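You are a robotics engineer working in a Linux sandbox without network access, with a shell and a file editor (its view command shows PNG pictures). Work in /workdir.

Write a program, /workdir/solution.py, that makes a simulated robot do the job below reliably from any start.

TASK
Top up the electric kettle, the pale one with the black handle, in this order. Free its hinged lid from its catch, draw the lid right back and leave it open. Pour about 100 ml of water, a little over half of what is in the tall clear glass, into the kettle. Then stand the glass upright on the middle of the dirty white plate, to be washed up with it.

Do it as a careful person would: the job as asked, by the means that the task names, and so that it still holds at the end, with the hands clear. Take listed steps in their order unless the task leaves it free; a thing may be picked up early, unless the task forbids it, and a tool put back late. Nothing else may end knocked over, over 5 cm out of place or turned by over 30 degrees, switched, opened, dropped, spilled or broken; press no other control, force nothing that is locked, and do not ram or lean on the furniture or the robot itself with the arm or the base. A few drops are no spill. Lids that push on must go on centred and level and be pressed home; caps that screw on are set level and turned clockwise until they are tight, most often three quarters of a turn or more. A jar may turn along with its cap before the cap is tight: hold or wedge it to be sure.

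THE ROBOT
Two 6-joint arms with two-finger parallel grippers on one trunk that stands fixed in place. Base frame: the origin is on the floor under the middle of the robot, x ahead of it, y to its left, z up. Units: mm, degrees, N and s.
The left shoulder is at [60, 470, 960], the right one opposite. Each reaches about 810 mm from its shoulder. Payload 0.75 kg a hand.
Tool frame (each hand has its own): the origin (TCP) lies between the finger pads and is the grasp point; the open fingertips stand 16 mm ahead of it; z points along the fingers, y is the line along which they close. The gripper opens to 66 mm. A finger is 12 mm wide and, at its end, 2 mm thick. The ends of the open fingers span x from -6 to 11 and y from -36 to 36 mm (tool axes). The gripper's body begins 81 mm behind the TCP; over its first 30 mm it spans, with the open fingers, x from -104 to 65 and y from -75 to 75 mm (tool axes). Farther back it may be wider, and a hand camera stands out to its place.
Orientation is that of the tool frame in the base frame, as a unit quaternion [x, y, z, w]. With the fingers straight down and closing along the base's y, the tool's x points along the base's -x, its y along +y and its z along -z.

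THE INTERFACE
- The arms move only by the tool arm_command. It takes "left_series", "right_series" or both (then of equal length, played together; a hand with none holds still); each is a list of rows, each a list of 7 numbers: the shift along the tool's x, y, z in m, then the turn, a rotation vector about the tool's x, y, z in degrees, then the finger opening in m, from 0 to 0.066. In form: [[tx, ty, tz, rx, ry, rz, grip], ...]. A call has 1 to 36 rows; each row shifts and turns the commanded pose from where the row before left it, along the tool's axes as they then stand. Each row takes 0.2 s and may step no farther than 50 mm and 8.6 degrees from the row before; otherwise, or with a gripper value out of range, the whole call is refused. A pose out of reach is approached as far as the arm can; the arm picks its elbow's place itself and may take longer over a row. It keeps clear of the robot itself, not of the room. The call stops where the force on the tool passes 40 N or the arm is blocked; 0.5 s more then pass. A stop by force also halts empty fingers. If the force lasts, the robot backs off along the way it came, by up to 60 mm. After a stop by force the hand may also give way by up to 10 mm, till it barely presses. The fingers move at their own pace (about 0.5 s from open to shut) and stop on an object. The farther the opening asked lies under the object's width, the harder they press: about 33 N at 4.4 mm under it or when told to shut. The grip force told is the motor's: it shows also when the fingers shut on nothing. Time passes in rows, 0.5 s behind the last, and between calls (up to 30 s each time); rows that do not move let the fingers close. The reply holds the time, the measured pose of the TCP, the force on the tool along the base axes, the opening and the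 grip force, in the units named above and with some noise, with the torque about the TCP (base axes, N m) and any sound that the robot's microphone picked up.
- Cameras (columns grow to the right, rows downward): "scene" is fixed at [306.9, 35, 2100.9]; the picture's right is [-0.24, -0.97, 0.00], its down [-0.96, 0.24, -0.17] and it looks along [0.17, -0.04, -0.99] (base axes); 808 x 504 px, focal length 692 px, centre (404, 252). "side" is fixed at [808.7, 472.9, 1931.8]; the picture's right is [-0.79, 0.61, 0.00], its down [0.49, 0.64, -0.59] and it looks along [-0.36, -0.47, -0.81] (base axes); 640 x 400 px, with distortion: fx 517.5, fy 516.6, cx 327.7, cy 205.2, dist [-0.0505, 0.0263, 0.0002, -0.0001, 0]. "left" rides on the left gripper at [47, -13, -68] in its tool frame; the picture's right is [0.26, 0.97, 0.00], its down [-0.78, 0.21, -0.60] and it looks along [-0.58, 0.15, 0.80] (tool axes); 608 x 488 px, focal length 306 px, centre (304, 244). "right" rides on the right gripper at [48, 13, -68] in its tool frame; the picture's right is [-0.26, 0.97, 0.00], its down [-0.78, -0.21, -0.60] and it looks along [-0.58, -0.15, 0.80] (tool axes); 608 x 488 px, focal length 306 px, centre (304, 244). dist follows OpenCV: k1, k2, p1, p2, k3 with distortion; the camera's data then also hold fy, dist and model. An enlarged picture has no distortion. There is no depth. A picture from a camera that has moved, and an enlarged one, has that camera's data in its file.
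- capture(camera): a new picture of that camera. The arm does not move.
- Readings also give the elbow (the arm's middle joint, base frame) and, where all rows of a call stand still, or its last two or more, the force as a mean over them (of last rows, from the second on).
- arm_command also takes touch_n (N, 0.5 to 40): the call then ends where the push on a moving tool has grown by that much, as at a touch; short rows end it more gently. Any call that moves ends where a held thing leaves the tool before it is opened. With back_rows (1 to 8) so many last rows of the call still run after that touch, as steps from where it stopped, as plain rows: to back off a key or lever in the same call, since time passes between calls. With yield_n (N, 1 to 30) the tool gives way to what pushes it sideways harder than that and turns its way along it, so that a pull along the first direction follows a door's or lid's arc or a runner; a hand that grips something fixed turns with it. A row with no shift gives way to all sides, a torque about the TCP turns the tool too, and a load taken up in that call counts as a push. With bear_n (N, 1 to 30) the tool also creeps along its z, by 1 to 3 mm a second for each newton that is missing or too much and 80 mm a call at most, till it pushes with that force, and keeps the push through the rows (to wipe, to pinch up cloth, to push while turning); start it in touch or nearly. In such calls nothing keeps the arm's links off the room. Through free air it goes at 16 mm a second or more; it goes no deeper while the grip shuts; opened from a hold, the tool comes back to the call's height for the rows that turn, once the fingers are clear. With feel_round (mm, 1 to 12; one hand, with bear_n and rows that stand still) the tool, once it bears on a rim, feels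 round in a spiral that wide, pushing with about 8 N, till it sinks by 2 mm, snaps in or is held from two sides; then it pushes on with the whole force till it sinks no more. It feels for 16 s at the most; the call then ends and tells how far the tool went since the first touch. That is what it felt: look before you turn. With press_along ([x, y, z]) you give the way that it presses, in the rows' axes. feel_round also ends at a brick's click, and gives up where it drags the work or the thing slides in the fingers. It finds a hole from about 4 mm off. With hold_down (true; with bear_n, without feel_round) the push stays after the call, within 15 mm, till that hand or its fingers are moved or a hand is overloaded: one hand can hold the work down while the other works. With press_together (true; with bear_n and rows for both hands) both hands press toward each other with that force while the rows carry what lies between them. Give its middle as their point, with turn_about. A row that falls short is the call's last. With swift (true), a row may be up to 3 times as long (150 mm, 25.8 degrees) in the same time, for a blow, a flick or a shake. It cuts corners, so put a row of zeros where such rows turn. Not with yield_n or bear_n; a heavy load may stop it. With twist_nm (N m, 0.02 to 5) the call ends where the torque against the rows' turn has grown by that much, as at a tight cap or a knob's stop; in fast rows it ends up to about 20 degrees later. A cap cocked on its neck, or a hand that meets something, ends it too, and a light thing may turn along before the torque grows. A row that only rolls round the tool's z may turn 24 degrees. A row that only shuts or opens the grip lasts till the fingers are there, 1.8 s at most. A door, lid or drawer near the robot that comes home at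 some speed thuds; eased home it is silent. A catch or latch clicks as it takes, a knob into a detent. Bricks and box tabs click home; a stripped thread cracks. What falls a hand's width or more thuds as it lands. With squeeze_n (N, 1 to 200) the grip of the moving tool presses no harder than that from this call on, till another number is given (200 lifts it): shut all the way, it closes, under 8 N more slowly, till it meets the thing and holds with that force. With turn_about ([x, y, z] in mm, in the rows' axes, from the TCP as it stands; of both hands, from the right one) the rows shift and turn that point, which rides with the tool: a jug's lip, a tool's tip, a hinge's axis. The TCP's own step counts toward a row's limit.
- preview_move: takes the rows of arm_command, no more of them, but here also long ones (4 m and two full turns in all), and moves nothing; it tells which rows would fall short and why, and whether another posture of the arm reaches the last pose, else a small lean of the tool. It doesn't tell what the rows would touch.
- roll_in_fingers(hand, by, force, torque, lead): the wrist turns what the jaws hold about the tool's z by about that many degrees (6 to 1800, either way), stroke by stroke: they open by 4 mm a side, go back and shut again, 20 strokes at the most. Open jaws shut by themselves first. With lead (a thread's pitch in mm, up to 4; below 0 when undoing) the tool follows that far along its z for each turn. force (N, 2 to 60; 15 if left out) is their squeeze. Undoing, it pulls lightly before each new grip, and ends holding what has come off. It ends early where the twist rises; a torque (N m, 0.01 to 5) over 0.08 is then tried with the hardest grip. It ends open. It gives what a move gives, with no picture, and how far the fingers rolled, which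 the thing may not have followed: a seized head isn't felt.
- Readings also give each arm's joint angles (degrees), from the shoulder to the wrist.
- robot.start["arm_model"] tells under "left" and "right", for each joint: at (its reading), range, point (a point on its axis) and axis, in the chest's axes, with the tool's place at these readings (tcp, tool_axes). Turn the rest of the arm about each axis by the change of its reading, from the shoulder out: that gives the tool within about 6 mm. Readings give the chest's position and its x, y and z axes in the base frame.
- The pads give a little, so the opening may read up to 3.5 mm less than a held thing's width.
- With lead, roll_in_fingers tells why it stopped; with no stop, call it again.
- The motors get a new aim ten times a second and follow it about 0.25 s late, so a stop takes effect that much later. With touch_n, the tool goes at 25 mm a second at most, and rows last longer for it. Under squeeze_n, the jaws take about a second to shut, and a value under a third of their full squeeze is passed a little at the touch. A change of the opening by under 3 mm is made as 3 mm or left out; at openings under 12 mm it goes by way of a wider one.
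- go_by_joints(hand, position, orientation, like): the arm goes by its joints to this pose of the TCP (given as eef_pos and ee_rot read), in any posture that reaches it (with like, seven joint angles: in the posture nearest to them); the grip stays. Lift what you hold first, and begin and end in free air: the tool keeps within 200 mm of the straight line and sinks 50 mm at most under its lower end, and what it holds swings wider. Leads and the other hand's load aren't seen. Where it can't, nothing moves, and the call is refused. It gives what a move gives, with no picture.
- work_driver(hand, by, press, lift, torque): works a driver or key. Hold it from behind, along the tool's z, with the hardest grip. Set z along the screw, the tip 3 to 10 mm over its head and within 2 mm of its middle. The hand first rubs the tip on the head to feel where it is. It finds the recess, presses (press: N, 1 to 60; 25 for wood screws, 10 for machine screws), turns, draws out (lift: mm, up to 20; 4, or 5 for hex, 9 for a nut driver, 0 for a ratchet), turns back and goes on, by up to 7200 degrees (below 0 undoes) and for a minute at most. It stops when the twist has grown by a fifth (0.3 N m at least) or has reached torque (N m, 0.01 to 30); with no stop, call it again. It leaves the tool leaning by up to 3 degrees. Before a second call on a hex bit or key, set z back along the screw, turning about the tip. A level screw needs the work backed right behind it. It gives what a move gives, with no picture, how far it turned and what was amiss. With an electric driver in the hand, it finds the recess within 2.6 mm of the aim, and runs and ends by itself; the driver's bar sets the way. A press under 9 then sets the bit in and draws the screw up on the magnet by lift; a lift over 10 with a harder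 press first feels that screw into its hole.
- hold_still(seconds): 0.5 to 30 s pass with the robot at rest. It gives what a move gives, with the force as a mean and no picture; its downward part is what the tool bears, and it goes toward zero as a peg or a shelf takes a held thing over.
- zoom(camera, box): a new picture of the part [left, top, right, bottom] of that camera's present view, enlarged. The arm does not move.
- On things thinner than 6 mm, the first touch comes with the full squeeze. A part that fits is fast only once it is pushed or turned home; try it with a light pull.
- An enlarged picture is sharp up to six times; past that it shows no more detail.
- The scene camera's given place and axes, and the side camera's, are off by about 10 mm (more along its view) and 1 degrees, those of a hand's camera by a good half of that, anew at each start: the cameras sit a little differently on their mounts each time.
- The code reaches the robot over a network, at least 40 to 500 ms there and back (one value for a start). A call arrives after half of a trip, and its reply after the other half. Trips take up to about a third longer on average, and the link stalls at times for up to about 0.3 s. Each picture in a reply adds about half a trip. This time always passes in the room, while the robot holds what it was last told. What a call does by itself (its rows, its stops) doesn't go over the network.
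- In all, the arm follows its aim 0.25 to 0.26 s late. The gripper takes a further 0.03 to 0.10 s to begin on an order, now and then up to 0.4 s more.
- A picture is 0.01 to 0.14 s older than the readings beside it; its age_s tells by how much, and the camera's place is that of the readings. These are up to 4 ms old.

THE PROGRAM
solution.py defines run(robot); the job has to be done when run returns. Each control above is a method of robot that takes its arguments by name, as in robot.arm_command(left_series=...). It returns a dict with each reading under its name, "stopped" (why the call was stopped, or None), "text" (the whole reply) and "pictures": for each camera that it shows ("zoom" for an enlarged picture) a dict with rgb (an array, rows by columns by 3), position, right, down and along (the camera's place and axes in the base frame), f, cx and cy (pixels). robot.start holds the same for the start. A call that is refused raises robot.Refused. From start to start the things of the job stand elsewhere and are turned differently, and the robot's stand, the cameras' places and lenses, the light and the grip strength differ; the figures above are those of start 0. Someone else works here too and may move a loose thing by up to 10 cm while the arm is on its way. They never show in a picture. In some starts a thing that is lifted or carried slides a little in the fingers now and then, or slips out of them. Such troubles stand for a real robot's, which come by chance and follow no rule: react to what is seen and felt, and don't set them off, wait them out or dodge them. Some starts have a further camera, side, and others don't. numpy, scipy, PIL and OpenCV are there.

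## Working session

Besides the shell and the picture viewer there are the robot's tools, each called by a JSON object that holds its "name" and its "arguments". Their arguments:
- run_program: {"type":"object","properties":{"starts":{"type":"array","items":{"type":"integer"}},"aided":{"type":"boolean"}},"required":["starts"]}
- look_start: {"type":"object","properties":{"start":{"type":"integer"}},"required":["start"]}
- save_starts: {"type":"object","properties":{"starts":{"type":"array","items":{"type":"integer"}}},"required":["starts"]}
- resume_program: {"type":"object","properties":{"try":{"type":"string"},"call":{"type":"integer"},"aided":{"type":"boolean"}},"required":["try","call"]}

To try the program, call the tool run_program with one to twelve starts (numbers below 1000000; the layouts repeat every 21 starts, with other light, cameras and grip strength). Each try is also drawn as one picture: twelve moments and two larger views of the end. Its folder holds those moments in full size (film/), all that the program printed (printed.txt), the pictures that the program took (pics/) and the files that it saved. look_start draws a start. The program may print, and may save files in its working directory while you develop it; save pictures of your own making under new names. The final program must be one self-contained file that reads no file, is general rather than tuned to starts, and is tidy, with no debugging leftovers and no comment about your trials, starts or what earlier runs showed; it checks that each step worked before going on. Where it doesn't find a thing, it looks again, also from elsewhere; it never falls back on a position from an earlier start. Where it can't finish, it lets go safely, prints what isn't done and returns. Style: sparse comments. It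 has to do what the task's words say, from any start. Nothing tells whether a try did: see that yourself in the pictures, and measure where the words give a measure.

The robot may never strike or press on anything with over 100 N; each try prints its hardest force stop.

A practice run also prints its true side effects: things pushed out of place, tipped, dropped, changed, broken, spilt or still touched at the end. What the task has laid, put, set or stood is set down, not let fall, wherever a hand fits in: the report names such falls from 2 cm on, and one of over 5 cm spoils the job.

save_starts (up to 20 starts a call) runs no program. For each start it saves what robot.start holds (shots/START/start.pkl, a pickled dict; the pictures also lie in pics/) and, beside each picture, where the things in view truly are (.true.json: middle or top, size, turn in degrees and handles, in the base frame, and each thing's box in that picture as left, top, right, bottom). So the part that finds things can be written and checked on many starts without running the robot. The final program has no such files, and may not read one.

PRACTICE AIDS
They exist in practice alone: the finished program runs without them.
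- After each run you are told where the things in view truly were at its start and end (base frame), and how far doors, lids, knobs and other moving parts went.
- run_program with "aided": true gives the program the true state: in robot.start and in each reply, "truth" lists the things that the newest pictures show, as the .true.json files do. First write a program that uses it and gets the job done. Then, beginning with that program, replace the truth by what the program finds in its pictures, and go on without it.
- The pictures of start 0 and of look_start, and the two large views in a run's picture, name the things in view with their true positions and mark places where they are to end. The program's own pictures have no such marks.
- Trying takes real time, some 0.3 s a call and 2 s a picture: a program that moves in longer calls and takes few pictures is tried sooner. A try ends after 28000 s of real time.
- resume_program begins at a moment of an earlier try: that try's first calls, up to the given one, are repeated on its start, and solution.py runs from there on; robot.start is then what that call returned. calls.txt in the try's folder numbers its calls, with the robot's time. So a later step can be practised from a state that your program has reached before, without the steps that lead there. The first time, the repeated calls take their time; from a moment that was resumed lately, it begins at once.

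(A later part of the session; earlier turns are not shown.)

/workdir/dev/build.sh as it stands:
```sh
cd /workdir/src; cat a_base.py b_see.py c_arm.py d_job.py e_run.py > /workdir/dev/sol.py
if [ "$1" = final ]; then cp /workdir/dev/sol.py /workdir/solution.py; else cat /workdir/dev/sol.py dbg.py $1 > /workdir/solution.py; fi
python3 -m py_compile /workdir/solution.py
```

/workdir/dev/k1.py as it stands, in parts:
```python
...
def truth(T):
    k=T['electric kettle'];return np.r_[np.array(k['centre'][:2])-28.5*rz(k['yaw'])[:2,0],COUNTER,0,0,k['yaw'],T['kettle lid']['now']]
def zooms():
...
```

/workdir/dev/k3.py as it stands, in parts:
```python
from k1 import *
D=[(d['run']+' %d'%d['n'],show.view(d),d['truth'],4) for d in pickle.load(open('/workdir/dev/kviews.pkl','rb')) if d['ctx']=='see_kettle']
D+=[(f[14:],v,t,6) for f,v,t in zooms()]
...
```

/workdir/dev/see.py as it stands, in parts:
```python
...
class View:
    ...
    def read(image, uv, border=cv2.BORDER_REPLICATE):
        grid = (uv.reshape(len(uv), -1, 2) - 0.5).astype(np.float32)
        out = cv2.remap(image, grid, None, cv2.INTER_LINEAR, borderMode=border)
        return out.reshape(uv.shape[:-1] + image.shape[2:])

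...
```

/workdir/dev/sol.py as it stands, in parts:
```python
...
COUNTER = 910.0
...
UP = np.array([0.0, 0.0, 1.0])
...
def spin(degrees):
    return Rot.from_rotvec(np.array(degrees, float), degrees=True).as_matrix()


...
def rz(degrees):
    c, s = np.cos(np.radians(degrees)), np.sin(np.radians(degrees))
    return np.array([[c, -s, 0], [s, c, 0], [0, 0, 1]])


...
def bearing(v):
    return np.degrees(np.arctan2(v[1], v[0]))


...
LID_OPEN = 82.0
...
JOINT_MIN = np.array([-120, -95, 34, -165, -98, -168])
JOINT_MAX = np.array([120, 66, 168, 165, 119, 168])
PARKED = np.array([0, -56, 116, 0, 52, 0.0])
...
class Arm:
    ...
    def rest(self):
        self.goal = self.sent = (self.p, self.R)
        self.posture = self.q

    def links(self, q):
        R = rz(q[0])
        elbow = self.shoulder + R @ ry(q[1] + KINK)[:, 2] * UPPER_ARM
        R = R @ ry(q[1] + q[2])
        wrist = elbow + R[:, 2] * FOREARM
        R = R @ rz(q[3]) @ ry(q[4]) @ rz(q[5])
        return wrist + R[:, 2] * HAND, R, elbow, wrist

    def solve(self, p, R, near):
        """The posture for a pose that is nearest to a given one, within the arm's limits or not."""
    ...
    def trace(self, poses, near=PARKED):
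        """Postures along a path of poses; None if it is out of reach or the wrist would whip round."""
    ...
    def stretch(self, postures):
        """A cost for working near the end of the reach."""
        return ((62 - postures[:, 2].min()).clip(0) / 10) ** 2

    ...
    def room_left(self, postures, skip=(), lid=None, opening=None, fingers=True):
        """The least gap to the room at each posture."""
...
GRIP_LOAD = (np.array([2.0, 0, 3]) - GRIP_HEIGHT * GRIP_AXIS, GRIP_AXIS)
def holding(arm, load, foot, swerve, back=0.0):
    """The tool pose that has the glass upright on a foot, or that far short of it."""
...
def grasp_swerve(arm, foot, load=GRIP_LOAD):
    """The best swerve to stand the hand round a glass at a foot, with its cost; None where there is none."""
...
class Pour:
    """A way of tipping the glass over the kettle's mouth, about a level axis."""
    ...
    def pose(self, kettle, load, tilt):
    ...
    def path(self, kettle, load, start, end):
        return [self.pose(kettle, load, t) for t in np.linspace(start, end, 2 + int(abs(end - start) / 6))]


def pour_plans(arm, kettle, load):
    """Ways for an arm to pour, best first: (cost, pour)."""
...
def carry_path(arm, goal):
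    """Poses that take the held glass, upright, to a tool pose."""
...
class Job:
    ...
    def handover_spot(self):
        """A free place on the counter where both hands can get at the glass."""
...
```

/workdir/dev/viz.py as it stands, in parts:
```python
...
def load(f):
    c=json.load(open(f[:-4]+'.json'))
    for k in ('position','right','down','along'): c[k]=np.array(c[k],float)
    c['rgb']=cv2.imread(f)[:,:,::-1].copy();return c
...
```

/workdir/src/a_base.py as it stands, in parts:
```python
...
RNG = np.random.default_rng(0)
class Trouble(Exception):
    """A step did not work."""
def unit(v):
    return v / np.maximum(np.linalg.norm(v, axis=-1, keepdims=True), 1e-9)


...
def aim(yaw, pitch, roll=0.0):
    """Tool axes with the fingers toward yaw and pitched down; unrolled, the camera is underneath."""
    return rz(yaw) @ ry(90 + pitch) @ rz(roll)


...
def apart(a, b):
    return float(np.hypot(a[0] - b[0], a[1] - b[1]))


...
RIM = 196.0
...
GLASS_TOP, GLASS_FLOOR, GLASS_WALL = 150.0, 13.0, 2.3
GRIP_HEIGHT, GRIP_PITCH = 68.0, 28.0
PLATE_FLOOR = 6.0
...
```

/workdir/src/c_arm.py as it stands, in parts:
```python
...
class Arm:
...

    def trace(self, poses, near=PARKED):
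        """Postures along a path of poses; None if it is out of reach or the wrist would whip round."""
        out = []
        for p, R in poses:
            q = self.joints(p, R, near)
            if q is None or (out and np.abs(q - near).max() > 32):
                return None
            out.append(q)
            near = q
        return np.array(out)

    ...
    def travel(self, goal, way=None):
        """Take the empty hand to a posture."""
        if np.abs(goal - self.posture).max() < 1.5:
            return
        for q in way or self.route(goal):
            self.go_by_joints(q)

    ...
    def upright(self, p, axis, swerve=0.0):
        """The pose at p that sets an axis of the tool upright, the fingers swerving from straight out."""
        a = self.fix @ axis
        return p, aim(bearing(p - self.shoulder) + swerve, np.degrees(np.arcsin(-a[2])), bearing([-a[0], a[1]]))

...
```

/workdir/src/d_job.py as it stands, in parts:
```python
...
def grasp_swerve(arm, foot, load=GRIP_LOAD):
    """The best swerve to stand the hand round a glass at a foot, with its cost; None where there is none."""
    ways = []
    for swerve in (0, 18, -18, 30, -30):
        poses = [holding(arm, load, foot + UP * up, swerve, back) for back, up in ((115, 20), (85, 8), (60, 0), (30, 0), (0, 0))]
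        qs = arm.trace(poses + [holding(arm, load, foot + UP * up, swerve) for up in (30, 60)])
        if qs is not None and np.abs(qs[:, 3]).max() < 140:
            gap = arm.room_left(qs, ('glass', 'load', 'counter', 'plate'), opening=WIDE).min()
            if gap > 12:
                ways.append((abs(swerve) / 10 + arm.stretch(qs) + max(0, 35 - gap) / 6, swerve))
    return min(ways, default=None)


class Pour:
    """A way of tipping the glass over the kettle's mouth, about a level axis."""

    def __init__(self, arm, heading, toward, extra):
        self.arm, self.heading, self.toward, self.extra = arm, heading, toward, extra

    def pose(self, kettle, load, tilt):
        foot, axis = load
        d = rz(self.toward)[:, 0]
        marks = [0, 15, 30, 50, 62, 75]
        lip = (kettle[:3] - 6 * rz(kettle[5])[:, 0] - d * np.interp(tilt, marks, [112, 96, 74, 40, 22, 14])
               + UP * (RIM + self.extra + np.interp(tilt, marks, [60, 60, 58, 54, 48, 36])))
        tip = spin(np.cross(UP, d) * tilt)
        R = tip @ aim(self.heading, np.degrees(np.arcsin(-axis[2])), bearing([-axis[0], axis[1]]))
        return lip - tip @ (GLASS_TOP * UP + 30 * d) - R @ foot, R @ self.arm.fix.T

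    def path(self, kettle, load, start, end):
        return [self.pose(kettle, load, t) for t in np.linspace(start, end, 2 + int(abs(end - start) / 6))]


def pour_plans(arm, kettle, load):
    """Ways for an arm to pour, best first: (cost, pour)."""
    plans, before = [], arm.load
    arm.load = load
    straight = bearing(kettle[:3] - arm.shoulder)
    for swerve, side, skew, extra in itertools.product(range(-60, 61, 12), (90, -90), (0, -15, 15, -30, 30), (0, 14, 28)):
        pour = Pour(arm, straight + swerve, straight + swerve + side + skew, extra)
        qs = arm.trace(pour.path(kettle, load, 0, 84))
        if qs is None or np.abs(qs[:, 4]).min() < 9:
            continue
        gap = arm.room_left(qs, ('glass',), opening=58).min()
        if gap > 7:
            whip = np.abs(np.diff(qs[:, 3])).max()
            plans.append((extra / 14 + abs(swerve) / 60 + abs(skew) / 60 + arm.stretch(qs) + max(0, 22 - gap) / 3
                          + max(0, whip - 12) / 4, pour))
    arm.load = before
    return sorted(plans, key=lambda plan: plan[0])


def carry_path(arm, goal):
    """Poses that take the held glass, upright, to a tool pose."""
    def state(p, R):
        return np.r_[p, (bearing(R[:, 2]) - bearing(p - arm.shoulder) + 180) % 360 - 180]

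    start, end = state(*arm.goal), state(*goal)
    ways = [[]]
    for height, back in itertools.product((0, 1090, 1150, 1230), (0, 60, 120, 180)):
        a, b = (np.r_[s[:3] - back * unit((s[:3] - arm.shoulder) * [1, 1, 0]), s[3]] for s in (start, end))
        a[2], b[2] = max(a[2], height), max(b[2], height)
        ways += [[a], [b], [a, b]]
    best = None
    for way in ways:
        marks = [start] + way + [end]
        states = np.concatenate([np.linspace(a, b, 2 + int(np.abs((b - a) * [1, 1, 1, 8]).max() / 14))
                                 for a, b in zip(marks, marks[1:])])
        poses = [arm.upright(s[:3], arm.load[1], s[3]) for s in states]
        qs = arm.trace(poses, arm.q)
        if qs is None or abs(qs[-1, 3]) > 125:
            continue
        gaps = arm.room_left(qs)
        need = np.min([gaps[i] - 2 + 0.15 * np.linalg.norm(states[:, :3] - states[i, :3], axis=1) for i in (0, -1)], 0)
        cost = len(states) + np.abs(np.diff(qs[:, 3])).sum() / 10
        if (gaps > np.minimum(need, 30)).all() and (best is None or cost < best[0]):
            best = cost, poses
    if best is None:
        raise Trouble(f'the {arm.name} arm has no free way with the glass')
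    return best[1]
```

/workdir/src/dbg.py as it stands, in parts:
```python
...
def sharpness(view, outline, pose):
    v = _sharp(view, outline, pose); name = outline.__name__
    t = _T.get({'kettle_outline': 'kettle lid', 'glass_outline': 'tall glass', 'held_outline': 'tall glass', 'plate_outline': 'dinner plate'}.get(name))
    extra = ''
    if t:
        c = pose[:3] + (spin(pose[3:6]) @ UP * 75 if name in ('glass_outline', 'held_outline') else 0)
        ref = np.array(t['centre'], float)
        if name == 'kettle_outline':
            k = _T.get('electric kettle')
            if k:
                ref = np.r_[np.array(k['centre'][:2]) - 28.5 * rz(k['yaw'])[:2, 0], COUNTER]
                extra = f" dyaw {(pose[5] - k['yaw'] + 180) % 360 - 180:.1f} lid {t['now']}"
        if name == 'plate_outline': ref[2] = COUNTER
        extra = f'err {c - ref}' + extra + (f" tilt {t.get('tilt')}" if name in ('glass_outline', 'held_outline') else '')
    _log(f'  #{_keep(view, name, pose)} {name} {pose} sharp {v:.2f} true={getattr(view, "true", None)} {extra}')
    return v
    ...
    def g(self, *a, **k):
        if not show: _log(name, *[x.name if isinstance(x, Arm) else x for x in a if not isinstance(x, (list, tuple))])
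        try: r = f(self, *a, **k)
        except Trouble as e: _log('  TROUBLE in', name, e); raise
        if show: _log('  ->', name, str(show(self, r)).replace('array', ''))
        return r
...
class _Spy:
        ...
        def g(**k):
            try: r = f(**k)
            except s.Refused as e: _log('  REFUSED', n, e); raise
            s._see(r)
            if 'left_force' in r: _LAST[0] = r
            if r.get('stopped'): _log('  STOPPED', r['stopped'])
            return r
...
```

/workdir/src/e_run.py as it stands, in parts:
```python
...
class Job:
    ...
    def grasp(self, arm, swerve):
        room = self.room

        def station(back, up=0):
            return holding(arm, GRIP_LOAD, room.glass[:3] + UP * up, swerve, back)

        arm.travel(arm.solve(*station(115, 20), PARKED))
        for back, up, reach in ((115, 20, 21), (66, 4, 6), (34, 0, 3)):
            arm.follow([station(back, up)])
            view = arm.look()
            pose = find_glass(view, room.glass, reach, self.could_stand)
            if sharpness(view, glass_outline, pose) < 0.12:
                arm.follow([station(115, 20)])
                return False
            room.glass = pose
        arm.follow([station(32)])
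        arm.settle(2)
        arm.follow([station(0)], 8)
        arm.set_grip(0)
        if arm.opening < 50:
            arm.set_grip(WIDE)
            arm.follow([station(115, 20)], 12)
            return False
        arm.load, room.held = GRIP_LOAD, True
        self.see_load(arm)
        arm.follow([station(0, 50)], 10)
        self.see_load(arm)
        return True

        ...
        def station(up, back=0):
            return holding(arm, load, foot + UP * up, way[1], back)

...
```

```bash
cd /workdir; cat > dev/off.py <<'E'
import sys,glob,pickle,time,json; sys.path.insert(0,'/workdir/dev')
import numpy as np; np.set_printoptions(suppress=True,precision=1,linewidth=170)
import sol
from sol import *
class Fake:
    class Refused(Exception): pass
    def __init__(s,n): s.start=pickle.load(open(f'/workdir/shots/{n}/start.pkl','rb')); s.start.setdefault('stopped',None)
def layout(n,lid=LID_OPEN,rng=None):
    T=json.load(open(f'/workdir/shots/{n}/pics/000_scene.true.json'));T={a['name']:a for a in (T if isinstance(T,list) else T['things'])}
    job=Job(Fake(n)); r=job.room; k=T['electric kettle']
    r.kettle=np.r_[np.array(k['centre'][:2])-28.5*rz(k['yaw'])[:2,0],COUNTER,0,0,k['yaw'],lid]
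    r.plate=np.r_[T['dinner plate']['centre'][:2],COUNTER,0,0,0]; r.glass=np.r_[T['tall glass']['centre'][:2],COUNTER,0,0,0]; r.wall=r.plate[0]+560
    for a in job.arms:
        if rng is not None: a.fix=spin(rng.normal(0,1,3)*[1,1,3.5])
        put(a,a.links(PARKED)[:2],PARKED)
    if rng is not None: r.kettle[:3]+=rng.normal(0,1,3)*[5,5,3]
    return job
def put(arm,pose,near=PARKED):
    arm.p,arm.R=pose; arm.q=arm.solve(*pose,near); arm.rest()
E
cat > dev/c1.py <<'E'
from off import *
for n in range(21):
    job=layout(n); r=job.room; o=f'{n} k{r.kettle[[0,1,5]]} g{r.glass[:2]}'
    for arm in job.arms:
        pl=pour_plans(arm,r.kettle,GRIP_LOAD)
        if not pl: continue
        c,p=pl[0]; arm.load=GRIP_LOAD; qs=arm.trace(p.path(r.kettle,GRIP_LOAD,0,84)); gap=arm.room_left(qs,('glass',),opening=58).min(); arm.load=None
        st=bearing(r.kettle[:3]-arm.shoulder)
        o+=f'\n    {arm.name} n={len(pl)} cost {c:.1f} sw {p.heading-st:.0f} toward {p.toward-p.heading:.0f} ex {p.extra} gap {gap:.0f} q0 {qs[0].round()} q1 {qs[-1].round()}'
        foot=r.glass[:3]; g=grasp_swerve(arm,foot)
        if g is None: foot=job.handover_spot(); g=grasp_swerve(arm,foot); o+=' HO'
        put(arm,holding(arm,GRIP_LOAD,foot+50*UP,g[1])); arm.load=GRIP_LOAD; r.held=True
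        try: w=carry_path(arm,p.pose(r.kettle,GRIP_LOAD,0)); o+=f' carry {len(w)}'
        except Trouble as e: o+=f' NO CARRY gap0 {arm.room_left([arm.q])}'
        arm.load=None; r.held=False
    print(o,flush=True)
E
cd dev; time python3 c1.py
```

```text
0 k[581.1 209.7 -76. ] g[626. -21.]
    left n=41 cost 1.5 sw -36 toward -60 ex 0 gap 22 q0 [  3.  33.  56. -59.  69.  77.] q1 [-22.  14.  72.  27.  38.  69.] HO carry 55
1 k[ 587.9  206.4 -106. ] g[ 591. -119.]
    left n=5 cost 5.1 sw -24 toward -75 ex 0 gap 9 q0 [ -1.  29.  63. -56.  54.  71.] q1 [-21.  12.  82.  46.  18.  44.] HO NO CARRY gap0 [48.5]
2 k[ 523.1  277.9 -141. ] g[577. -19.]
3 k[584.3 237.2 -30. ] g[559.  33.]
    left n=92 cost 0.7 sw -12 toward -60 ex 0 gap 22 q0 [  2.   7.  96. -61.  39.  75.] q1 [-29.  12.  74.  53.  60.  34.] carry 45
4 k[410.8 101.8 -53. ] g[ 438. -144.]
    left n=99 cost 0.7 sw -12 toward -60 ex 0 gap 22 q0 [-15.  -3. 109. -65.  42.  82.] q1 [-52.  -1.  91.  55.  58.  30.] NO CARRY gap0 [49.]
5 k[504.8 237.    8. ] g[623. -15.]
    left n=70 cost 0.9 sw 24 toward 60 ex 0 gap 23 q0 [-62.   7.  97.  65.  56. -88.] q1 [-27.  -3.  93. -46.  44. -44.] HO carry 25
6 k[568.9 190.1 102. ] g[557. -41.]Traceback (most recent call last):
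  File "/workdir/dev/c1.py", line 11, in <module>
    if g is None: foot=job.handover_spot(); g=grasp_swerve(arm,foot); o+=' HO'
                       ~~~~~~~~~~~~~~~~~^^
  File "/workdir/dev/sol.py", line 1284, in handover_spot
    raise Trouble('there is no place to hand the glass over')
sol.Trouble: there is no place to hand the glass over

real	0m30.464s
user	0m30.452s
sys	0m0.172s
```

```bash
cd /workdir/dev; cat > c2.py <<'E'
from off import *
import collections
for n,name in ((2,'left'),(1,'left'),(4,'right'),(6,'left'),(7,'right')):
    job=layout(n); r=job.room; arm=getattr(job,name); arm.load=GRIP_LOAD; r.held=True
    st=bearing(r.kettle[:3]-arm.shoulder); print(n,name,r.kettle,'dist',apart(r.kettle,arm.shoulder),'handle rel',(r.kettle[5]-st+180)%360-180)
    for tw in (-120,-105,-90,-75,-60,-45,-30,0,30,45,60,75,90,105,120):
        o=f'{tw:5}'
        for sw in range(-72,73,12):
            p=Pour(arm,st+sw,st+sw+tw,0); path=p.path(r.kettle,GRIP_LOAD,0,84); qs=arm.trace(path)
            if qs is None:
                Q=[];q=PARKED
                for a in path: q=arm.solve(*a,q);Q.append(q)
                Q=np.array(Q); bad=np.flatnonzero(((Q<JOINT_MIN)|(Q>JOINT_MAX)).any(0))
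                o+='  q%-3s'%(''.join(str(b+1) for b in bad) or 'w')
            else: o+=' %4.0f%s'%(arm.room_left(qs,('glass',),opening=58).min(),'*' if np.abs(qs[:,4]).min()<9 else ' ')
        print(o)
E
python3 c2.py
```

```text
2 left [ 523.1  277.9  910.     0.     0.  -141.    82. ] dist 501.3934612181109 handle rel -118.47657168000309
 -120  q36   q36   q6    q6    q6    q6    q46   q4    -37   -38   -41   -41   -41 
 -105  q36   q36   q6    q6    q6    q6    q4    -37*  -40   -39   -39   -38   -38 
  -90  q36   q36   q6    q6    q6    -31*  -39   -38   -38   -38   -34   -36   q5  
  -75  q36   q36    -9   -23   -34   -38   -38   -34   -34   -32   -36   q5    q5  
  -60  q3    q3    -24   -34   -37   -34   -34   -33   -35   -37   q5    q35   q35 
  -45  q3    -20   -23   -24   -24   -24   -24   -24   q5    q5    q35   q35   q35 
  -30  q3    -12   -13   -13   -12   -11    -9   q5    q35   q35   q35   q35   q35 
    0  q35   q35   q35   q35   q35   q35   q35   q35   q35   q35   q35   q35   q35 
   30  q35   q35   q35   q35   q35   q5    q5    -12    -9   -10   -11    -7   q3  
   45  q35   q35   q35   q5    q5     -7   -12    -9   -13   -10    -7    -7   q3  
   60  q35   q35   q5     -6    -9   -11   -12   -10   -10   -11   -16   q3    q3  
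   75  q5    q5     -6   -11    -9   -12   -15   -18   -22   -26*  -34   q36   q36 
   90  q5     -7    -7   -11   -15   -23   -28   qw    q6    q6    q6    q36   q36 
  105  -16   -17   -18   -24   -32   -38*  qw    q46   q6    q6    q6    q36   q36 
  120  -40   -41   -42   -43   -43   q4    q46   q6    q6    q6    q6    q36   q36 
1 left [ 587.9  206.4  910.     0.     0.  -106.    82. ] dist 590.0158417160397 handle rel -79.46307225250519
 -120  q23   q23   q36   q36   q36   q6    q46   q4    -34   -35   -36   -37   -38 
 -105  q3    q36   q36   q36   q6    q6    qw    -13   -14   -25   -35   -40   -40 
  -90  q3    q36   q36   q36   q6    qw     -2   -16   -28   -38   -40   -38   q3  
  -75  q3    q3    q3    q3      9    -5   -19   -31   -38   -39   -35   q35   q35 
  -60  q3    q3    q3      4    -8   -21   -32   -37   -34   q35   q35   q35   q35 
  -45  q3    q3    q3    -11   -18   -23   q3    q3    q35   q35   q35   q35   q35 
  -30  q3    q3    q3    q3    q3    q35   q35   q35   q35   q35   q35   q35   q35 
    0  q35   q35   q35   q35   q35   q35   q35   q35   q35   q35   q35   q35   q35 
   30  q35   q35   q35   q35   q35   q35   q35   q35   q3    q3    q3    q3    q3  
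   45  q35   q35   q35   q35   q35   q35   q3     -6    -7   -10   q3    q3    q3  
   60  q35   q35   q35   q35    -5    -7    -7    -7    -7    -7   q3    q3    q3  
   75  q35   q35     2    -5    -6    -6   -11   -10   -11   -13   q3    q3    q3  
   90  q3     -1    -6    -7    -7    -8    -9   qw    q6    q36   q36   q36   q3  
  105  -12   -13   -14   -15   -17   -18   qw    q46   q6    q36   q36   q36   q3  
  120  -36   -38   -38   -39   -41   q4    qw    q6    q36   q36   q36   q23   q23 
4 right [410.8 101.8 910.    0.    0.  -53.   82. ] dist 670.8243280399665 handle rel -111.46558211638803
 -120  q23   q23   q23   q23   q36   q36   q3    q3    -37   -38   -40   -41   q3  
 -105  q3    q3    q3    q3    q36   q36   -21*  -32   -40   -39   -39   -39   q3  
  -90  q3    q3    q3    q3    q3    q3    -35   -39   -39   -36   q3    q3    q3  
  -75  q3    q3    q3    q3    q3    -37   -38   -36   q3    q3    q3    q35   q35 
  -60  q3    q3    q3    q3    q3    q3    q3    q3    q3    q3    q35   q35   q35 
  -45  q3    q3    q3    q3    q3    q3    q3    q3    q35   q35   q35   q35   q35 
  -30  q3    q3    q3    q3    q3    q3    q35   q35   q35   q35   q35   q35   q35 
    0  q35   q35   q35   q35   q35   q35   q35   q35   q35   q35   q35   q35   q35 
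   30  q35   q35   q35   q35   q35   q35   q35   q3    q3    q3    q3    q3    q3  
   45  q35   q35   q35   q35   q35   q3    q3    q3    q3    q3    q3    q3    q3  
   60  q35   q35   q35   q3    q3    q3    q3    q3    q3    q3    q3    q3    q3  
   75  q35   q35   q3    q3    q3    -12   -11   -17   q3    q3    q3    q3    q3  
   90  q3    q3    q3    -13   -11   -18   -26   q3    q3    q3    q3    q3    q3  
  105  q3    q3    -18   -19   -27   -33   -36   q346  q36   q3    q3    q3    q3  
  120  q3    -40   -41   -42   -43   -43   q3    q36   q36   q23   q23   q23   q23 
6 left [568.9 190.1 910.    0.    0.  102.   82. ] dist 580.8066788737681 handle rel 130.80804424127604
 -120  q23   q23   q36   q36   q36   q6    q4    q4    -43   -43   -43   -42   -41 
 -105  q3    q36   q36   q36   q6    q46   qw    -35   -38   -32   -24   -18   -17 
  -90  q3    q36   q36   q36   q6    qw    -32   -28   -23   -15   -12    -7   q3  
  -75  q3    q3    q3    -34   -26   -22   -18   -15   -12    -9   -10   q35   q35 
  -60  q3    q3    q3    -16   -11   -10    -9   -12   -11   q35   q35   q35   q35 
  -45  q3    q3     -7    -7   -11   -12   q3    q35   q35   q35   q35   q35   q35 
  -30  q3    q3    q3    q3    q3    q35   q35   q35   q35   q35   q35   q35   q35 
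    0  q35   q35   q35   q35   q35   q35   q35   q35   q35   q35   q35   q35   q35 
   30  q35   q35   q35   q35   q35   q35   q35   q35   q3    q3    q3    q3    q3  
   45  q35   q35   q35   q35   q35   q3    q3    -24   -24   -24   q3    q3    q3  
   60  q35   q35   q35   q35   -37   -35   -33   -34   -34   -37   q3    q3    q3  
   75  q35   q35   -38   -36   -32   -34   -34   -38   -38   -34   q3    q3    q3  
   90  -37   -39   -36   -33   -38   -38   -38   qw    q6    q36   q36   q36   q3  
  105  -40   -39   -38   -39   -39   -40   qw    q46   q6    q36   q36   q36   q3  
  120  -42   -41   -41   -41   -38   q4    q46   q6    q36   q36   q36   q23   q23 
7 right [367.2  36.8 910.    0.    0.   37.   82. ] dist 592.6979879706907 handle rel -21.77679260408479
 -120  q23   q23   q36   q36   q36   q6    q46   q4    -33   -33   -33   -33   -34 
 -105  q3    q36   q36   q36   q6    q46   qw    -25   -26   -19   -11   -12   -13 
  -90  q3    q36   q36   q36   q6    qw     -6    -4     1    -1     2    -5   q3  
  -75  q3    q3    q3     14    14    15    13     8    10     6    -8   q35   q35 
  -60  q3    q3    q3     22    22    23    21    14     2   q35   q35   q35   q35 
  -45  q3    q3    q3     23    24    18   q3    q3    q35   q35   q35   q35   q35 
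  -30  q3    q3    q3    q3    q3    q35   q35   q35   q35   q35   q35   q35   q35 
    0  q35   q35   q35   q35   q35   q35   q35   q35   q35   q35   q35   q35   q35 
   30  q35   q35   q35   q35   q35   q35   q35   q35   q3    q3    q3    q3    q3  
   45  q35   q35   q35   q35   q35   q35   q3     22    17     5   q3    q3    q3  
   60  q35   q35   q35   q35    23    22    21    16     3    -5   q3    q3    q3  
   75  q35   q35    11    13    15    14    11    -0    -6    -7   q3    q3    q3  
   90  q3     -2    -6    -4     2     2    -3   qw    q6    q36   q36   q36   q3  
  105  -24   -28   -17   -11   -12   -12   qw    q46   q6    q36   q36   q36   q3  
  120  -33   -33   -34   -35   -36   q4    q4    q6    q36   q36   q36   q23   q23 
```

```bash
cd /workdir/dev; cat > c3.py <<'E'
from off import *
def load(p,h): ax=aim(0,p).T@UP; return (np.array([2.0,0,3])-h*ax,ax)
for n in range(int(sys.argv[1]),21,2):
    job=layout(n); r=job.room; r.held=True; o=f'{n:2}'
    for arm in job.arms:
        st=bearing(r.kettle[:3]-arm.shoulder); o+=f' |{arm.name[0]} d{apart(r.kettle,arm.shoulder):.0f} h{(r.kettle[5]-st+180)%360-180:4.0f}'
        if apart(r.kettle,arm.shoulder)>780: continue
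        for p,h in ((28,68),(20,68),(20,60),(12,68)):
            arm.load=L=load(p,h); best=[-99,-99]
            for tw,sw in itertools.product((-105,-90,-75,-60,-45,45,60,75,90,105),range(-72,73,12)):
                P=Pour(arm,st+sw,st+sw+tw,0)
                for i,t0 in enumerate((54,0)):
                    qs=arm.trace(P.path(r.kettle,L,t0,84))
                    if qs is None or np.abs(qs[:,4]).min()<9: break
                    best[i]=max(best[i],arm.room_left(qs,('glass',),opening=60).min())
            o+=' %3.0f/%3.0f'%(best[1],best[0])
    print(o,flush=True)
E
export OMP_NUM_THREADS=1 OPENBLAS_NUM_THREADS=1; (python3 c3.py 0 > /tmp/a0 &  python3 c3.py 1 > /tmp/a1; wait); cat /tmp/a0 /tmp/a1 | sort -n
```

```text
 0 |l d583 h -49  24/ 23  24/ 24  24/ 24  24/ 24 |r d856 h-129
 1 |l d590 h -79   9/ 16  21/ 21  22/ 23  22/ 23 |r d858 h-158
 2 |l d501 h-118  -6/  1   9/ 20  16/ 22  18/ 22 |r d880 h 161
 3 |l d574 h  -6  23/ 23  23/ 24  24/ 24  22/ 24 |r d880 h -83
 4 |l d509 h  -7  23/ 23  24/ 24  24/ 24  22/ 24 |r d671 h-111 -11/ -6  -7/  6  -7/  8   8/  8
 5 |l d502 h  36  24/ 23  24/ 24  24/ 24  24/ 24 |r d835 h -50
 6 |l d581 h 131  -7/ -6  -7/ -6  -6/  0  -0/ 14 |r d834 h  50
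 7 |l d531 h  92   8/ 21  21/ 21  22/ 24  22/ 24 |r d593 h -22  24/ 23  24/ 24  24/ 24  23/ 24
 8 |l d453 h  55  23/ 23  24/ 24  24/ 24  24/ 24 |r d731 h -48  -2/ -2   3/  3   2/  2  13/ 15
 9 |l d563 h 101  -2/  8  14/ 21  19/ 19  20/ 20 |r d963 h  30
10 |l d477 h-128  -7/ -6  -3/ 10   3/ 16  17/ 18 |r d651 h 120  -8/ -6  -8/ -6  -7/ -4  -2/  1
11 |l d537 h  -1  24/ 23  24/ 24  24/ 24  22/ 24 |r d903 h -78
12 |l d576 h 106  -6/  5  10/ 12  16/ 16  16/ 18 |r d954 h  35
13 |l d565 h-173  -7/ -7  -8/ -7 -11/ -7  -0/ -0 |r d836 h 106
14 |l d540 h-171  -7/ -7  -7/ -7  -9/ -7  -0/ -0 |r d903 h 112
15 |l d506 h 103   9/ 16  13/ 21  17/ 23  22/ 22 |r d672 h  -2  21/ 21  22/ 22  23/ 23  21/ 23
16 |l d487 h -54  23/ 23  24/ 24  24/ 24  24/ 24 |r d642 h-166 -22/-21 -14/-11 -17/-16  -9/ -7
17 |l d535 h -21  24/ 23  24/ 24  24/ 24  24/ 24 |r d828 h-106
18 |l d546 h 129  -7/ -6  -6/ 12  -6/ 18  17/ 17 |r d717 h  33   1/  0  14/ 14  17/ 17  18/ 21
19 |l d624 h 161 -14/-13 -11/ -9 -12/ -9  -0/ -0 |r d611 h  62  19/ 21  22/ 23  24/ 23  24/ 23
20 |l d484 h  49  24/ 23  24/ 24  24/ 24  24/ 24 |r d662 h -60  12/ 12  22/ 22  24/ 24  23/ 23
```

```bash
cd /workdir; python3 - <<'E'
p='src/a_base.py'; s=open(p).read()
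s=s.replace("GRIP_HEIGHT, GRIP_PITCH = 68.0, 28.0","GRIP_HEIGHT, GRIP_PITCH = 68.0, 14.0")
open(p,'w').write(s)
p='src/d_job.py'; s=open(p).read()
a=s.index('class Pour'); b=s.index('def carry_path')
s=s[:a]+'''class Pour:
    """A way of tipping the glass over the kettle's mouth about a level axis, higher or nearer the spout if need be."""

    def __init__(self, arm, heading, toward, higher, aside):
        self.arm, self.heading, self.toward, self.higher, self.aside = arm, heading, toward, higher, aside

    def pose(self, load, tilt):
        kettle, (foot, axis), d = self.arm.room.kettle, load, rz(self.toward)[:, 0]
        marks = [0, 15, 30, 50, 62, 75]
        lip = kettle[:3] - self.aside * rz(kettle[5])[:, 0] - d * np.interp(tilt, marks, [125, 102, 76, 40, 22, 14])
        lip[2] += RIM + self.higher + np.interp(tilt, marks, [50, 56, 58, 54, 48, 36])
        tip = spin(np.cross(UP, d) * tilt)
        R = tip @ aim(self.heading, np.degrees(np.arcsin(-axis[2])), bearing([-axis[0], axis[1]]))
        return lip - tip @ (GLASS_TOP * UP + 30 * d) - R @ foot, R @ self.arm.fix.T

    def path(self, load, start, end):
        return [self.pose(load, t) for t in np.linspace(start, end, 2 + int(abs(end - start) / 6))]


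def pour_plans(arm, load):
    """Ways for an arm to pour, best first: (cost, pour)."""
    straight, plans, before = bearing(arm.room.kettle[:3] - arm.shoulder), [], arm.load
    ways = [(abs(swerve) / 60 + abs(skew) / 40 + higher / 12 + (aside - 6) / 8,
             Pour(arm, straight + swerve, straight + swerve + side * (90 - skew), higher, aside))
            for swerve in range(-72, 73, 12) for side in (1, -1) for skew in (-15, 0, 15, 30, 42)
            for higher in (0, 14, 28) for aside in (6, 15, 24)]
    arm.load = load
    for cost, pour in sorted(ways, key=lambda way: way[0]):
        if len(plans) > 5 and cost > sorted(plan[0] for plan in plans)[5]:
            break
        qs = arm.trace(pour.path(load, 0, 86))
        if qs is None or np.abs(qs[:, 4]).min() < 9:
            continue
        gap = arm.room_left(qs, ('glass',), opening=61).min()
        if gap > 7:
            whip = np.abs(np.diff(qs[:, 3])).max()
            plans.append((cost + arm.stretch(qs) + max(0, 21 - gap) / 2.5 + max(0, whip - 12) / 4, pour))
    arm.load = before
    return sorted(plans, key=lambda plan: plan[0])


'''+s[b:]
open(p,'w').write(s)
E
sh dev/build.sh; cd dev; cat > c1.py <<'E'
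from off import *
for n in range(int(sys.argv[1]),21,2):
    job=layout(n); r=job.room; o=f'{n:2} k{r.kettle[[0,1,5]]} g{r.glass[:2]} p{r.plate[:2]} grasp {[grasp_swerve(a,r.glass[:3]) for a in job.arms]} plate {grasp_swerve(job.right,r.plate[:3]+6*UP)}'.replace('np.float64','')
    import re; o=re.sub(r'(\.\d)\d+',r'\1',o)
    for arm in job.arms:
        t0=time.time(); pl=pour_plans(arm,GRIP_LOAD); t0=time.time()-t0
        if not pl: continue
        c,p=pl[0]; arm.load=GRIP_LOAD; qs=arm.trace(p.path(GRIP_LOAD,0,86)); gap=arm.room_left(qs,('glass',),opening=61).min(); arm.load=None
        st=bearing(r.kettle[:3]-arm.shoulder)
        o+=f'\n{n:2}    {arm.name} {t0:.0f}s cost {c:.1f} sw {p.heading-st:.0f} tw {p.toward-p.heading:.0f} ex {p.higher} {p.aside} gap {gap:.0f} {qs[0].round().astype(int)} {qs[-1].round().astype(int)}'
        foot=r.glass[:3]; g=grasp_swerve(arm,foot)
        if arm is job.left:
            try: ho=job.handover_spot(); o+=f' HO {ho[:2]}'
            except Trouble: o+=' NO HO'; continue
        if g is None: foot=ho; g=grasp_swerve(arm,foot)
        put(arm,holding(arm,GRIP_LOAD,foot+50*UP,g[1])); arm.load=GRIP_LOAD; r.held=True
        try: w=carry_path(arm,p.pose(GRIP_LOAD,0)); o+=f' carry {len(w)}'
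        except Trouble as e: o+=f' NO CARRY'
        arm.load=None; r.held=False
    print(o,flush=True)
E
export OMP_NUM_THREADS=1 OPENBLAS_NUM_THREADS=1; (python3 c1.py 0 > /tmp/a0 &  python3 c1.py 1 > /tmp/a1; wait); cat /tmp/a0 /tmp/a1 | sort -n -s -k1,1
```

```text
 0 k[581.1 209.7 -76. ] g[626. -21.] p[ 558. -247.] grasp [((7.9), 18), ((0.0), 0)] plate ((0.0), 0)
 0    left 1s cost 1.1 sw -24 tw -60 ex 0 6 gap 23 [  5  21  86 -85  54 102] [-21   9  77  21  37  69] HO [528. -20.] NO CARRY
 1 k[ 587.9  206.4 -106. ] g[ 591. -119.] p[ 530. -370.] grasp [None, ((0.0), 0)] plate ((0.0), 0)
 1    left 1s cost 1.4 sw -36 tw -60 ex 0 6 gap 21 [  5  37  61 -78  67  92] [-16  15  69  -4  36  98] HO [525. -80.] carry 56
 2 k[ 523.1  277.9 -141. ] g[577. -19.] p[ 530. -270.] grasp [((1.8), 18), ((0.0), 0)] plate ((0.0), 0)
 2    left 3s cost 3.1 sw -48 tw -75 ex 14 6 gap 26 [  9  40  53 -76  79  90] [  0   8  84 -70  43 167] HO [577. -19.] NO CARRY
 3 k[584.3 237.2 -30. ] g[559.  33.] p[ 580. -220.] grasp [((1.8), 18), ((0.0), 0)] plate ((0.0), 0)
 3    left 1s cost 1.1 sw -24 tw -60 ex 0 6 gap 21 [  8  19  90 -86  54 104] [-19   7  80  22  36  68] HO [550.  20.] carry 60
 4 k[410.8 101.8 -53. ] g[ 438. -144.] p[ 430. -370.] grasp [((5.1), 18), ((0.0), 0)] plate ((1.8), -18)
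 4    left 0s cost 1.1 sw -24 tw -60 ex 0 6 gap 21 [ -9  10 103 -88  59 109] [-40  -6  95  22  33  68] HO [ 400. -140.] NO CARRY
 4    right 2s cost 11.9 sw -12 tw -75 ex 28 24 gap 7 [ 83  37  56 -70  38  75] [66 29 51 19 27 70] carry 27
 5 k[504.8 237.    8. ] g[623. -15.] p[ 530. -270.] grasp [((4.2), 18), ((0.0), 0)] plate ((0.0), 0)
 5    left 1s cost 0.9 sw 24 tw 75 ex 0 6 gap 21 [ -62   15   96   87   56 -106] [ -42   -5  104   54   12 -145] HO [500. -40.] carry 15
 6 k[568.9 190.1 102. ] g[557. -41.] p[ 530. -270.] grasp [((1.8), 18), ((0.0), 0)] plate ((0.0), 0)
 6    left 3s cost 5.3 sw 24 tw 48 ex 28 6 gap 19 [-62  15  90  84  55 -99] [-31  17  53 -25  68 -65] HO [500. -20.] carry 14
 7 k[367.2  36.8  37. ] g[ 519. -167.] p[ 430. -370.] grasp [None, ((0.0), 0)] plate ((1.8), -18)
 7    left 1s cost 1.9 sw 24 tw 75 ex 0 15 gap 22 [ -88   21   87   85   55 -102] [ -70    1   96   51   13 -142] NO HO
 7    right 0s cost 0.8 sw -24 tw -75 ex 0 6 gap 22 [ 87  29  74 -82  51  95] [ 70  11  83 -31  13 122] carry 39
 8 k[403.3 175.1  14. ] g[429. -13.] p[ 430. -270.] grasp [((6.4), 30), ((0.0), 0)] plate ((0.0), 0)
 8    left 1s cost 1.1 sw 24 tw 60 ex 0 6 gap 23 [ -84    4  112   86   64 -112] [-49 -16 105 -19  32 -72] HO [400. -40.] NO CARRY
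 8    right 3s cost 4.3 sw 24 tw -90 ex 14 24 gap 22 [ 72  26  76  82  14 -85] [60 34 55 87 40  0] carry 23
 9 k[604.  324.6  86. ] g[536.  29.] p[ 480. -220.] grasp [((0.0), 0), ((0.0), 0)] plate ((0.0), 0)
 9    left 2s cost 1.9 sw 24 tw 75 ex 0 15 gap 21 [-46  27  78  83  53 -98] [ -29    8   88   42   14 -133] HO [536.  29.] carry 24
10 k[ 366.5  104.  -178. ] g[ 409. -119.] p[ 430. -370.] grasp [None, ((0.0), 0)] plate ((1.8), -18)
10    left 5s cost 3.8 sw -48 tw -75 ex 28 6 gap 20 [-17  34  60 -76  80  92] [-27   4  87 -69  45 165] HO [550.  80.] carry 20
10    right 4s cost 16.8 sw 24 tw 75 ex 28 15 gap 7 [ 36  48  36  67  54 -71] [  51   28   53   14   26 -104] carry 23
11 k[562.6 279.7 -22. ] g[616.   0.] p[ 580. -220.] grasp [((0.1), 0), ((0.0), 0)] plate ((0.0), 0)
11    left 1s cost 1.1 sw -24 tw -60 ex 0 6 gap 21 [ 14  14  98 -87  56 107] [-15   0  89  22  34  68] HO [575.  20.] NO CARRY
12 k[613.  307.5  90. ] g[558. -77.] p[ 530. -270.] grasp [((0.2), 0), ((0.0), 0)] plate ((0.0), 0)
12    left 3s cost 3.1 sw 24 tw 75 ex 0 24 gap 21 [-47  31  71  81  53 -95] [ -31   11   83   40   15 -131] HO [550. -20.] carry 31
13 k[557.6 201.8 159. ] g[578.   3.] p[ 530. -270.] grasp [((3.0), 30), ((0.0), 0)] plate ((0.0), 0)
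13    left 3s cost 8.0 sw -36 tw -60 ex 28 6 gap 10 [  4  32  64 -77  68  91] [-18  12  68  -3  40  97] HO [500. -20.] NO CARRY
14 k[564.9 279.1 168. ] g[645. -33.] p[ 530. -270.] grasp [((5.6), 0), ((0.0), 0)] plate ((0.0), 0)
14    left 5s cost 7.7 sw -36 tw -60 ex 28 6 gap 11 [ 13  27  72 -78  68  94] [-10   6  75  -4  39  98] HO [600. -20.] NO CARRY
15 k[409.5 104.1  57. ] g[487. -61.] p[ 430. -270.] grasp [None, ((0.0), 0)] plate ((0.0), 0)
15    left 2s cost 2.1 sw 36 tw 75 ex 0 15 gap 22 [-80  29  74  80  68 -99] [ -67    3   94   70   29 -165] HO [400. -80.] carry 14
15    right 1s cost 0.7 sw -12 tw -75 ex 0 6 gap 21 [ 81  32  69 -81  34  89] [64 24 64 33 21 56] carry 34
16 k[ 368.4   92.5 -105. ] g[532. -69.] p[ 430. -320.] grasp [None, ((0.0), 0)] plate ((0.0), 0)
16    left 1s cost 1.1 sw -24 tw -60 ex 0 6 gap 23 [-11   8 106 -87  61 110] [-43  -9  99  20  33  70] HO [550.  80.] carry 11
16    right 4s cost 12.0 sw -24 tw -60 ex 28 6 gap 8 [ 89  32  63 -76  51  86] [66 27 44 17 51 75] carry 49
17 k[528.7 212.8 -50. ] g[604. -50.] p[ 530. -270.] grasp [((5.5), 18), ((0.0), 0)] plate ((0.0), 0)
17    left 1s cost 0.8 sw -24 tw -75 ex 0 6 gap 22 [  3  20  89 -86  54 103] [-16   0  97 -46  12 138] HO [500. -40.] NO CARRY
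18 k[475.  114.5  88. ] g[441. -75.] p[ 430. -320.] grasp [((3.0), 30), ((0.0), 0)] plate ((0.0), 0)
18    left 5s cost 4.6 sw 24 tw 48 ex 28 6 gap 19 [ -76   10   98   84   57 -102] [-42   9  65 -26  64 -64] HO [425. -80.] carry 9
18    right 2s cost 3.6 sw -24 tw 90 ex 28 6 gap 23 [ 47  24  76 -76  16  80] [ 58  33  53 -84  42  -3] carry 10
19 k[460.2  -8.6 111. ] g[ 390. -185.] p[ 430. -370.] grasp [((3.9), 18), ((0.0), 0)] plate ((1.8), -18)
19    left 4s cost 8.8 sw 24 tw 60 ex 28 6 gap 10 [-79  29  69  78  52 -89] [-55  22  53 -18  48 -74] HO [ 390. -160.] carry 13
19    right 1s cost 1.1 sw 24 tw 60 ex 0 6 gap 22 [ 19  26  79  84  52 -98] [ 44  15  68 -20  39 -70] carry 24
20 k[381.5 108.5   1. ] g[ 481. -110.] p[ 430. -370.] grasp [None, ((0.0), 0)] plate ((1.8), -18)
20    left 0s cost 1.1 sw 24 tw 60 ex 0 6 gap 23 [ -88    7  107   87   61 -111] [-56 -10  99 -20  33 -70] HO [ 400. -120.] carry 12
20    right 1s cost 1.7 sw -12 tw -75 ex 14 6 gap 24 [ 85  31  69 -79  35  86] [67 22 64 29 22 60] carry 31
```

```bash
cd /workdir; python3 - <<'E'
p='src/c_arm.py'; s=open(p).read()
s=s.replace('''    def trace(self, poses, near=PARKED):
        """Postures along a path of poses; None if it is out of reach or the wrist would whip round."""
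        out = []
''','''    def usual(self, p, R):
        """The posture for a pose with the wrist bent the way that leads to all others without a flip."""
        q = self.solve(p, R, PARKED)
        return self.solve(p, R, q - [0, 0, 0, 180 * np.sign(q[3]), 0, 0]) if q[4] < 0 and abs(q[3]) > 5 else q

    def trace(self, poses, near=None):
        """Postures along a path of poses; None if it is out of reach or the wrist would whip round."""
        out, near = [], self.usual(*poses[0]) if near is None else near
''')
open(p,'w').write(s)
p='src/d_job.py'; s=open(p).read()
a=s.index('def carry_path')
s=s[:a]+'''def carry_path(arm, goal):
    """Poses that take the held glass, upright, to a tool pose."""
    def state(p, R):
        return np.r_[p, (bearing(R[:, 2]) - bearing(p - arm.shoulder) + 180) % 360 - 180]

    def drawn_back(s, height, back, swerve):
        return np.r_[s[:2] - back * unit(s[:2] - arm.shoulder[:2]), max(s[2], height), s[3] * swerve]

    def states(way):
        marks = [start] + way + [end]
        return np.concatenate([np.linspace(a, b, 2 + int(np.abs((b - a) * [1, 1, 1, 7]).max() / 14))[:-1]
                               for a, b in zip(marks, marks[1:])] + [[end]])

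    start, end, roll = state(*arm.goal), state(*goal), arm.usual(*goal)[3]
    ways = [[]]
    for height, back, swerve in itertools.product((0, 1090, 1150, 1230, 1330), (0, 70, 140, 210, 280), (1, 0)):
        a, b = (drawn_back(s, height, back, swerve) for s in (start, end))
        up, down = (drawn_back(s, height, back / 4, 1) for s in (start, end))
        ways += [[a], [b], [a, b], [up, a, b], [a, b, down], [up, a, b, down]]
    ways += [[np.r_[(s[:3] + arm.shoulder) / 2 + RNG.normal([0, 0, 120], 90), RNG.choice([0, s[3]])] for s in (start, end)]
             for _ in range(200)]
    for wanted in (30, 14):
        for way in sorted(map(states, ways), key=len):
            poses = [arm.upright(s[:3], arm.load[1], s[3]) for s in way]
            qs = arm.trace(poses, arm.q)
            if qs is None or abs(qs[-1, 3] - roll) > 60:
                continue
            gaps = arm.room_left(qs)
            need = np.min([gaps[i] - 2 + 0.15 * np.linalg.norm(way[:, :3] - way[i, :3], axis=1) for i in (0, -1)], 0)
            if (gaps > np.minimum(need, wanted)).all():
                return poses
    raise Trouble(f'the {arm.name} arm has no free way with the glass')


'''
s=s.replace("np.abs(qs[:, 3]).max() < 140","np.abs(qs[:, 3]).max() < 150")
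open(p,'w').write(s)
p='src/e_run.py'; s=open(p).read()
s=s.replace("arm.travel(arm.solve(*station(115, 20), PARKED))","arm.travel(arm.usual(*station(115, 20)))")
open(p,'w').write(s)
E
sh dev/build.sh; cd dev; cat > c1.py <<'E'
from off import *
import re
def at(arm,pose): arm.p,arm.R=pose; arm.q=arm.usual(*pose); arm.rest()
def carry(arm,a,b):
    r=arm.room; at(arm,a); arm.load=GRIP_LOAD; r.held=True; t0=time.time()
    try: w=carry_path(arm,b); qs=arm.trace(w,arm.q); o=f'{len(w)}(g{arm.room_left(qs).min():.0f},w{np.abs(np.diff(qs[:,3])).max():.0f},{time.time()-t0:.0f}s)'
    except Trouble as e: o='NOCARRY'
    arm.load=None; r.held=False; return o
def over(arm,foot):
    g=grasp_swerve(arm,foot); return g and holding(arm,GRIP_LOAD,foot+50*UP,g[1])
for n in range(int(sys.argv[1]),21,2):
    job=layout(n); r=job.room; L,R=job.arms; o=f'{n:2} grasp {[grasp_swerve(a,r.glass[:3]) for a in job.arms]}'.replace('np.float64','')
    o=re.sub(r'(\.\d)\d+',r'\1',o); plate=over(R,r.plate[:3]+6*UP)
    for arm in job.arms:
        pl=pour_plans(arm,GRIP_LOAD)
        if not pl: continue
        c,p=pl[0]; P=p.pose(GRIP_LOAD,0); o+=f' | {arm.name} {c:.1f}'
        if arm is L:
            try: ho=job.handover_spot(); o+=f' HO {ho[:2]} {grasp_swerve(L,ho)[1]} {grasp_swerve(R,ho)[1]}'
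            except Trouble: o+=' NO HO'; continue
            g=over(L,r.glass[:3])
            if g is None: o+=' pre '+carry(R,over(R,r.glass[:3]),over(R,ho)); g=over(L,ho)
            o+=' '+' '.join([carry(L,g,P),carry(L,P,over(L,ho)),carry(R,over(R,ho),plate)])
        else: o+=' '+' '.join([carry(R,over(R,r.glass[:3]),P),carry(R,P,plate)])
    print(o,flush=True)
E
export OMP_NUM_THREADS=1 OPENBLAS_NUM_THREADS=1; (python3 c1.py 0 > /tmp/a0 &  python3 c1.py 1 > /tmp/a1; wait); cat /tmp/a0 /tmp/a1 | sort -n -s -k1,1
```

```text
 0 grasp [((7.9), 18), ((0.0), 0)] | left 1.0 HO [528. -20.] 0 0 56(g17,w15,2s) 45(g35,w9,1s) 19(g30,w0,0s)
 1 grasp [None, ((0.0), 0)] | left 1.4 HO [525. -80.] 0 0 pre 6(g49,w0,0s) 57(g39,w11,1s) 57(g39,w11,1s) 24(g30,w0,0s)
 2 grasp [((1.8), 18), ((0.0), 0)] | left 3.1 HO [577. -19.] 18 0 65(g17,w17,6s) 85(g32,w26,5s) 21(g30,w0,0s)
 3 grasp [((1.8), 18), ((0.0), 0)] | left 1.1 HO [550.  20.] 0 0 48(g34,w17,1s) 41(g35,w12,0s) 20(g30,w0,0s)
 4 grasp [((5.1), 18), ((0.0), 0)] | left 1.1 HO [ 400. -140.] 30 0 68(g20,w12,6s) 52(g33,w15,0s) 20(g30,w30,0s) | right 11.9 31(g49,w11,0s) 42(g30,w3,0s)
 5 grasp [((4.2), 18), ((0.0), 0)] | left 0.9 HO [500. -40.] 0 0 14(g48,w6,0s) 31(g49,w16,0s) 19(g30,w0,0s)
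 6 grasp [((1.8), 18), ((0.0), 0)] | left 4.9 HO [500. -20.] 0 0 12(g49,w4,0s) 24(g49,w20,0s) 20(g30,w0,0s)
 7 grasp [None, ((0.0), 0)] | left 1.9 NO HO | right 0.8 45(g48,w13,1s) 38(g30,w2,0s)
 8 grasp [((6.4), 30), ((0.0), 0)] | left 1.1 HO [400. -40.] 30 0 53(g21,w12,2s) 10(g49,w1,0s) 18(g30,w0,0s) | right 4.3 27(g49,w11,0s) 34(g30,w12,0s)
 9 grasp [((0.0), 0), ((0.0), 0)] | left 1.9 HO [536.  29.] 0 0 31(g49,w18,0s) 31(g49,w18,0s) 19(g30,w0,0s)
10 grasp [None, ((0.0), 0)] | left 3.8 HO [550.  80.] -30 18 pre 22(g35,w15,0s) 17(g19,w2,0s) 17(g19,w2,0s) 34(g30,w15,0s) | right 14.9 24(g49,w29,0s) 27(g30,w17,0s)
11 grasp [((0.1), 0), ((0.0), 0)] | left 1.1 HO [575.  20.] 0 0 53(g31,w18,1s) 50(g35,w20,0s) 20(g30,w0,0s)
12 grasp [((0.2), 0), ((0.0), 0)] | left 3.1 HO [550. -20.] 0 0 27(g37,w14,0s) 31(g49,w12,0s) 21(g30,w0,0s)
13 grasp [((3.0), 30), ((0.0), 0)] | left 8.0 HO [500. -20.] 0 0 81(g37,w5,3s) 57(g45,w27,1s) 20(g30,w0,0s)
14 grasp [((5.6), 0), ((0.0), 0)] | left 7.7 HO [600. -20.] 0 0 64(g27,w11,1s) 60(g27,w14,1s) 21(g30,w0,0s)
15 grasp [None, ((0.0), 0)] | left 2.1 HO [400. -80.] 30 0 pre 8(g35,w0,0s) 12(g20,w2,0s) 12(g20,w2,0s) 16(g30,w0,0s) | right 0.7 37(g47,w13,0s) 34(g30,w13,0s)
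16 grasp [None, ((0.0), 0)] | left 1.1 HO [550.  80.] -30 18 pre 21(g32,w24,0s) 11(g22,w1,0s) 11(g22,w1,0s) 41(g30,w22,0s) | right 12.0 45(g49,w11,0s) 40(g30,w13,0s)
17 grasp [((5.5), 18), ((0.0), 0)] | left 0.8 HO [500. -40.] 0 0 62(g44,w18,1s) 48(g39,w20,1s) 19(g30,w0,0s)
18 grasp [((3.0), 30), ((0.0), 0)] | left 4.0 HO [425. -80.] 18 0 11(g47,w2,0s) 11(g41,w2,0s) 19(g30,w0,0s) | right 3.2 26(g40,w29,0s) 31(g30,w15,0s)
19 grasp [((3.9), 18), ((0.0), 0)] | left 8.8 HO [ 390. -160.] 30 0 12(g32,w1,0s) 7(g40,w1,0s) 21(g30,w25,0s) | right 1.1 30(g33,w30,0s) 31(g30,w29,0s)
20 grasp [None, ((0.0), 0)] | left 1.1 HO [ 400. -120.] 30 0 pre 7(g49,w0,0s) 12(g39,w2,0s) 12(g39,w2,0s) 21(g30,w30,0s) | right 1.7 35(g45,w13,0s) 41(g30,w3,0s)
```

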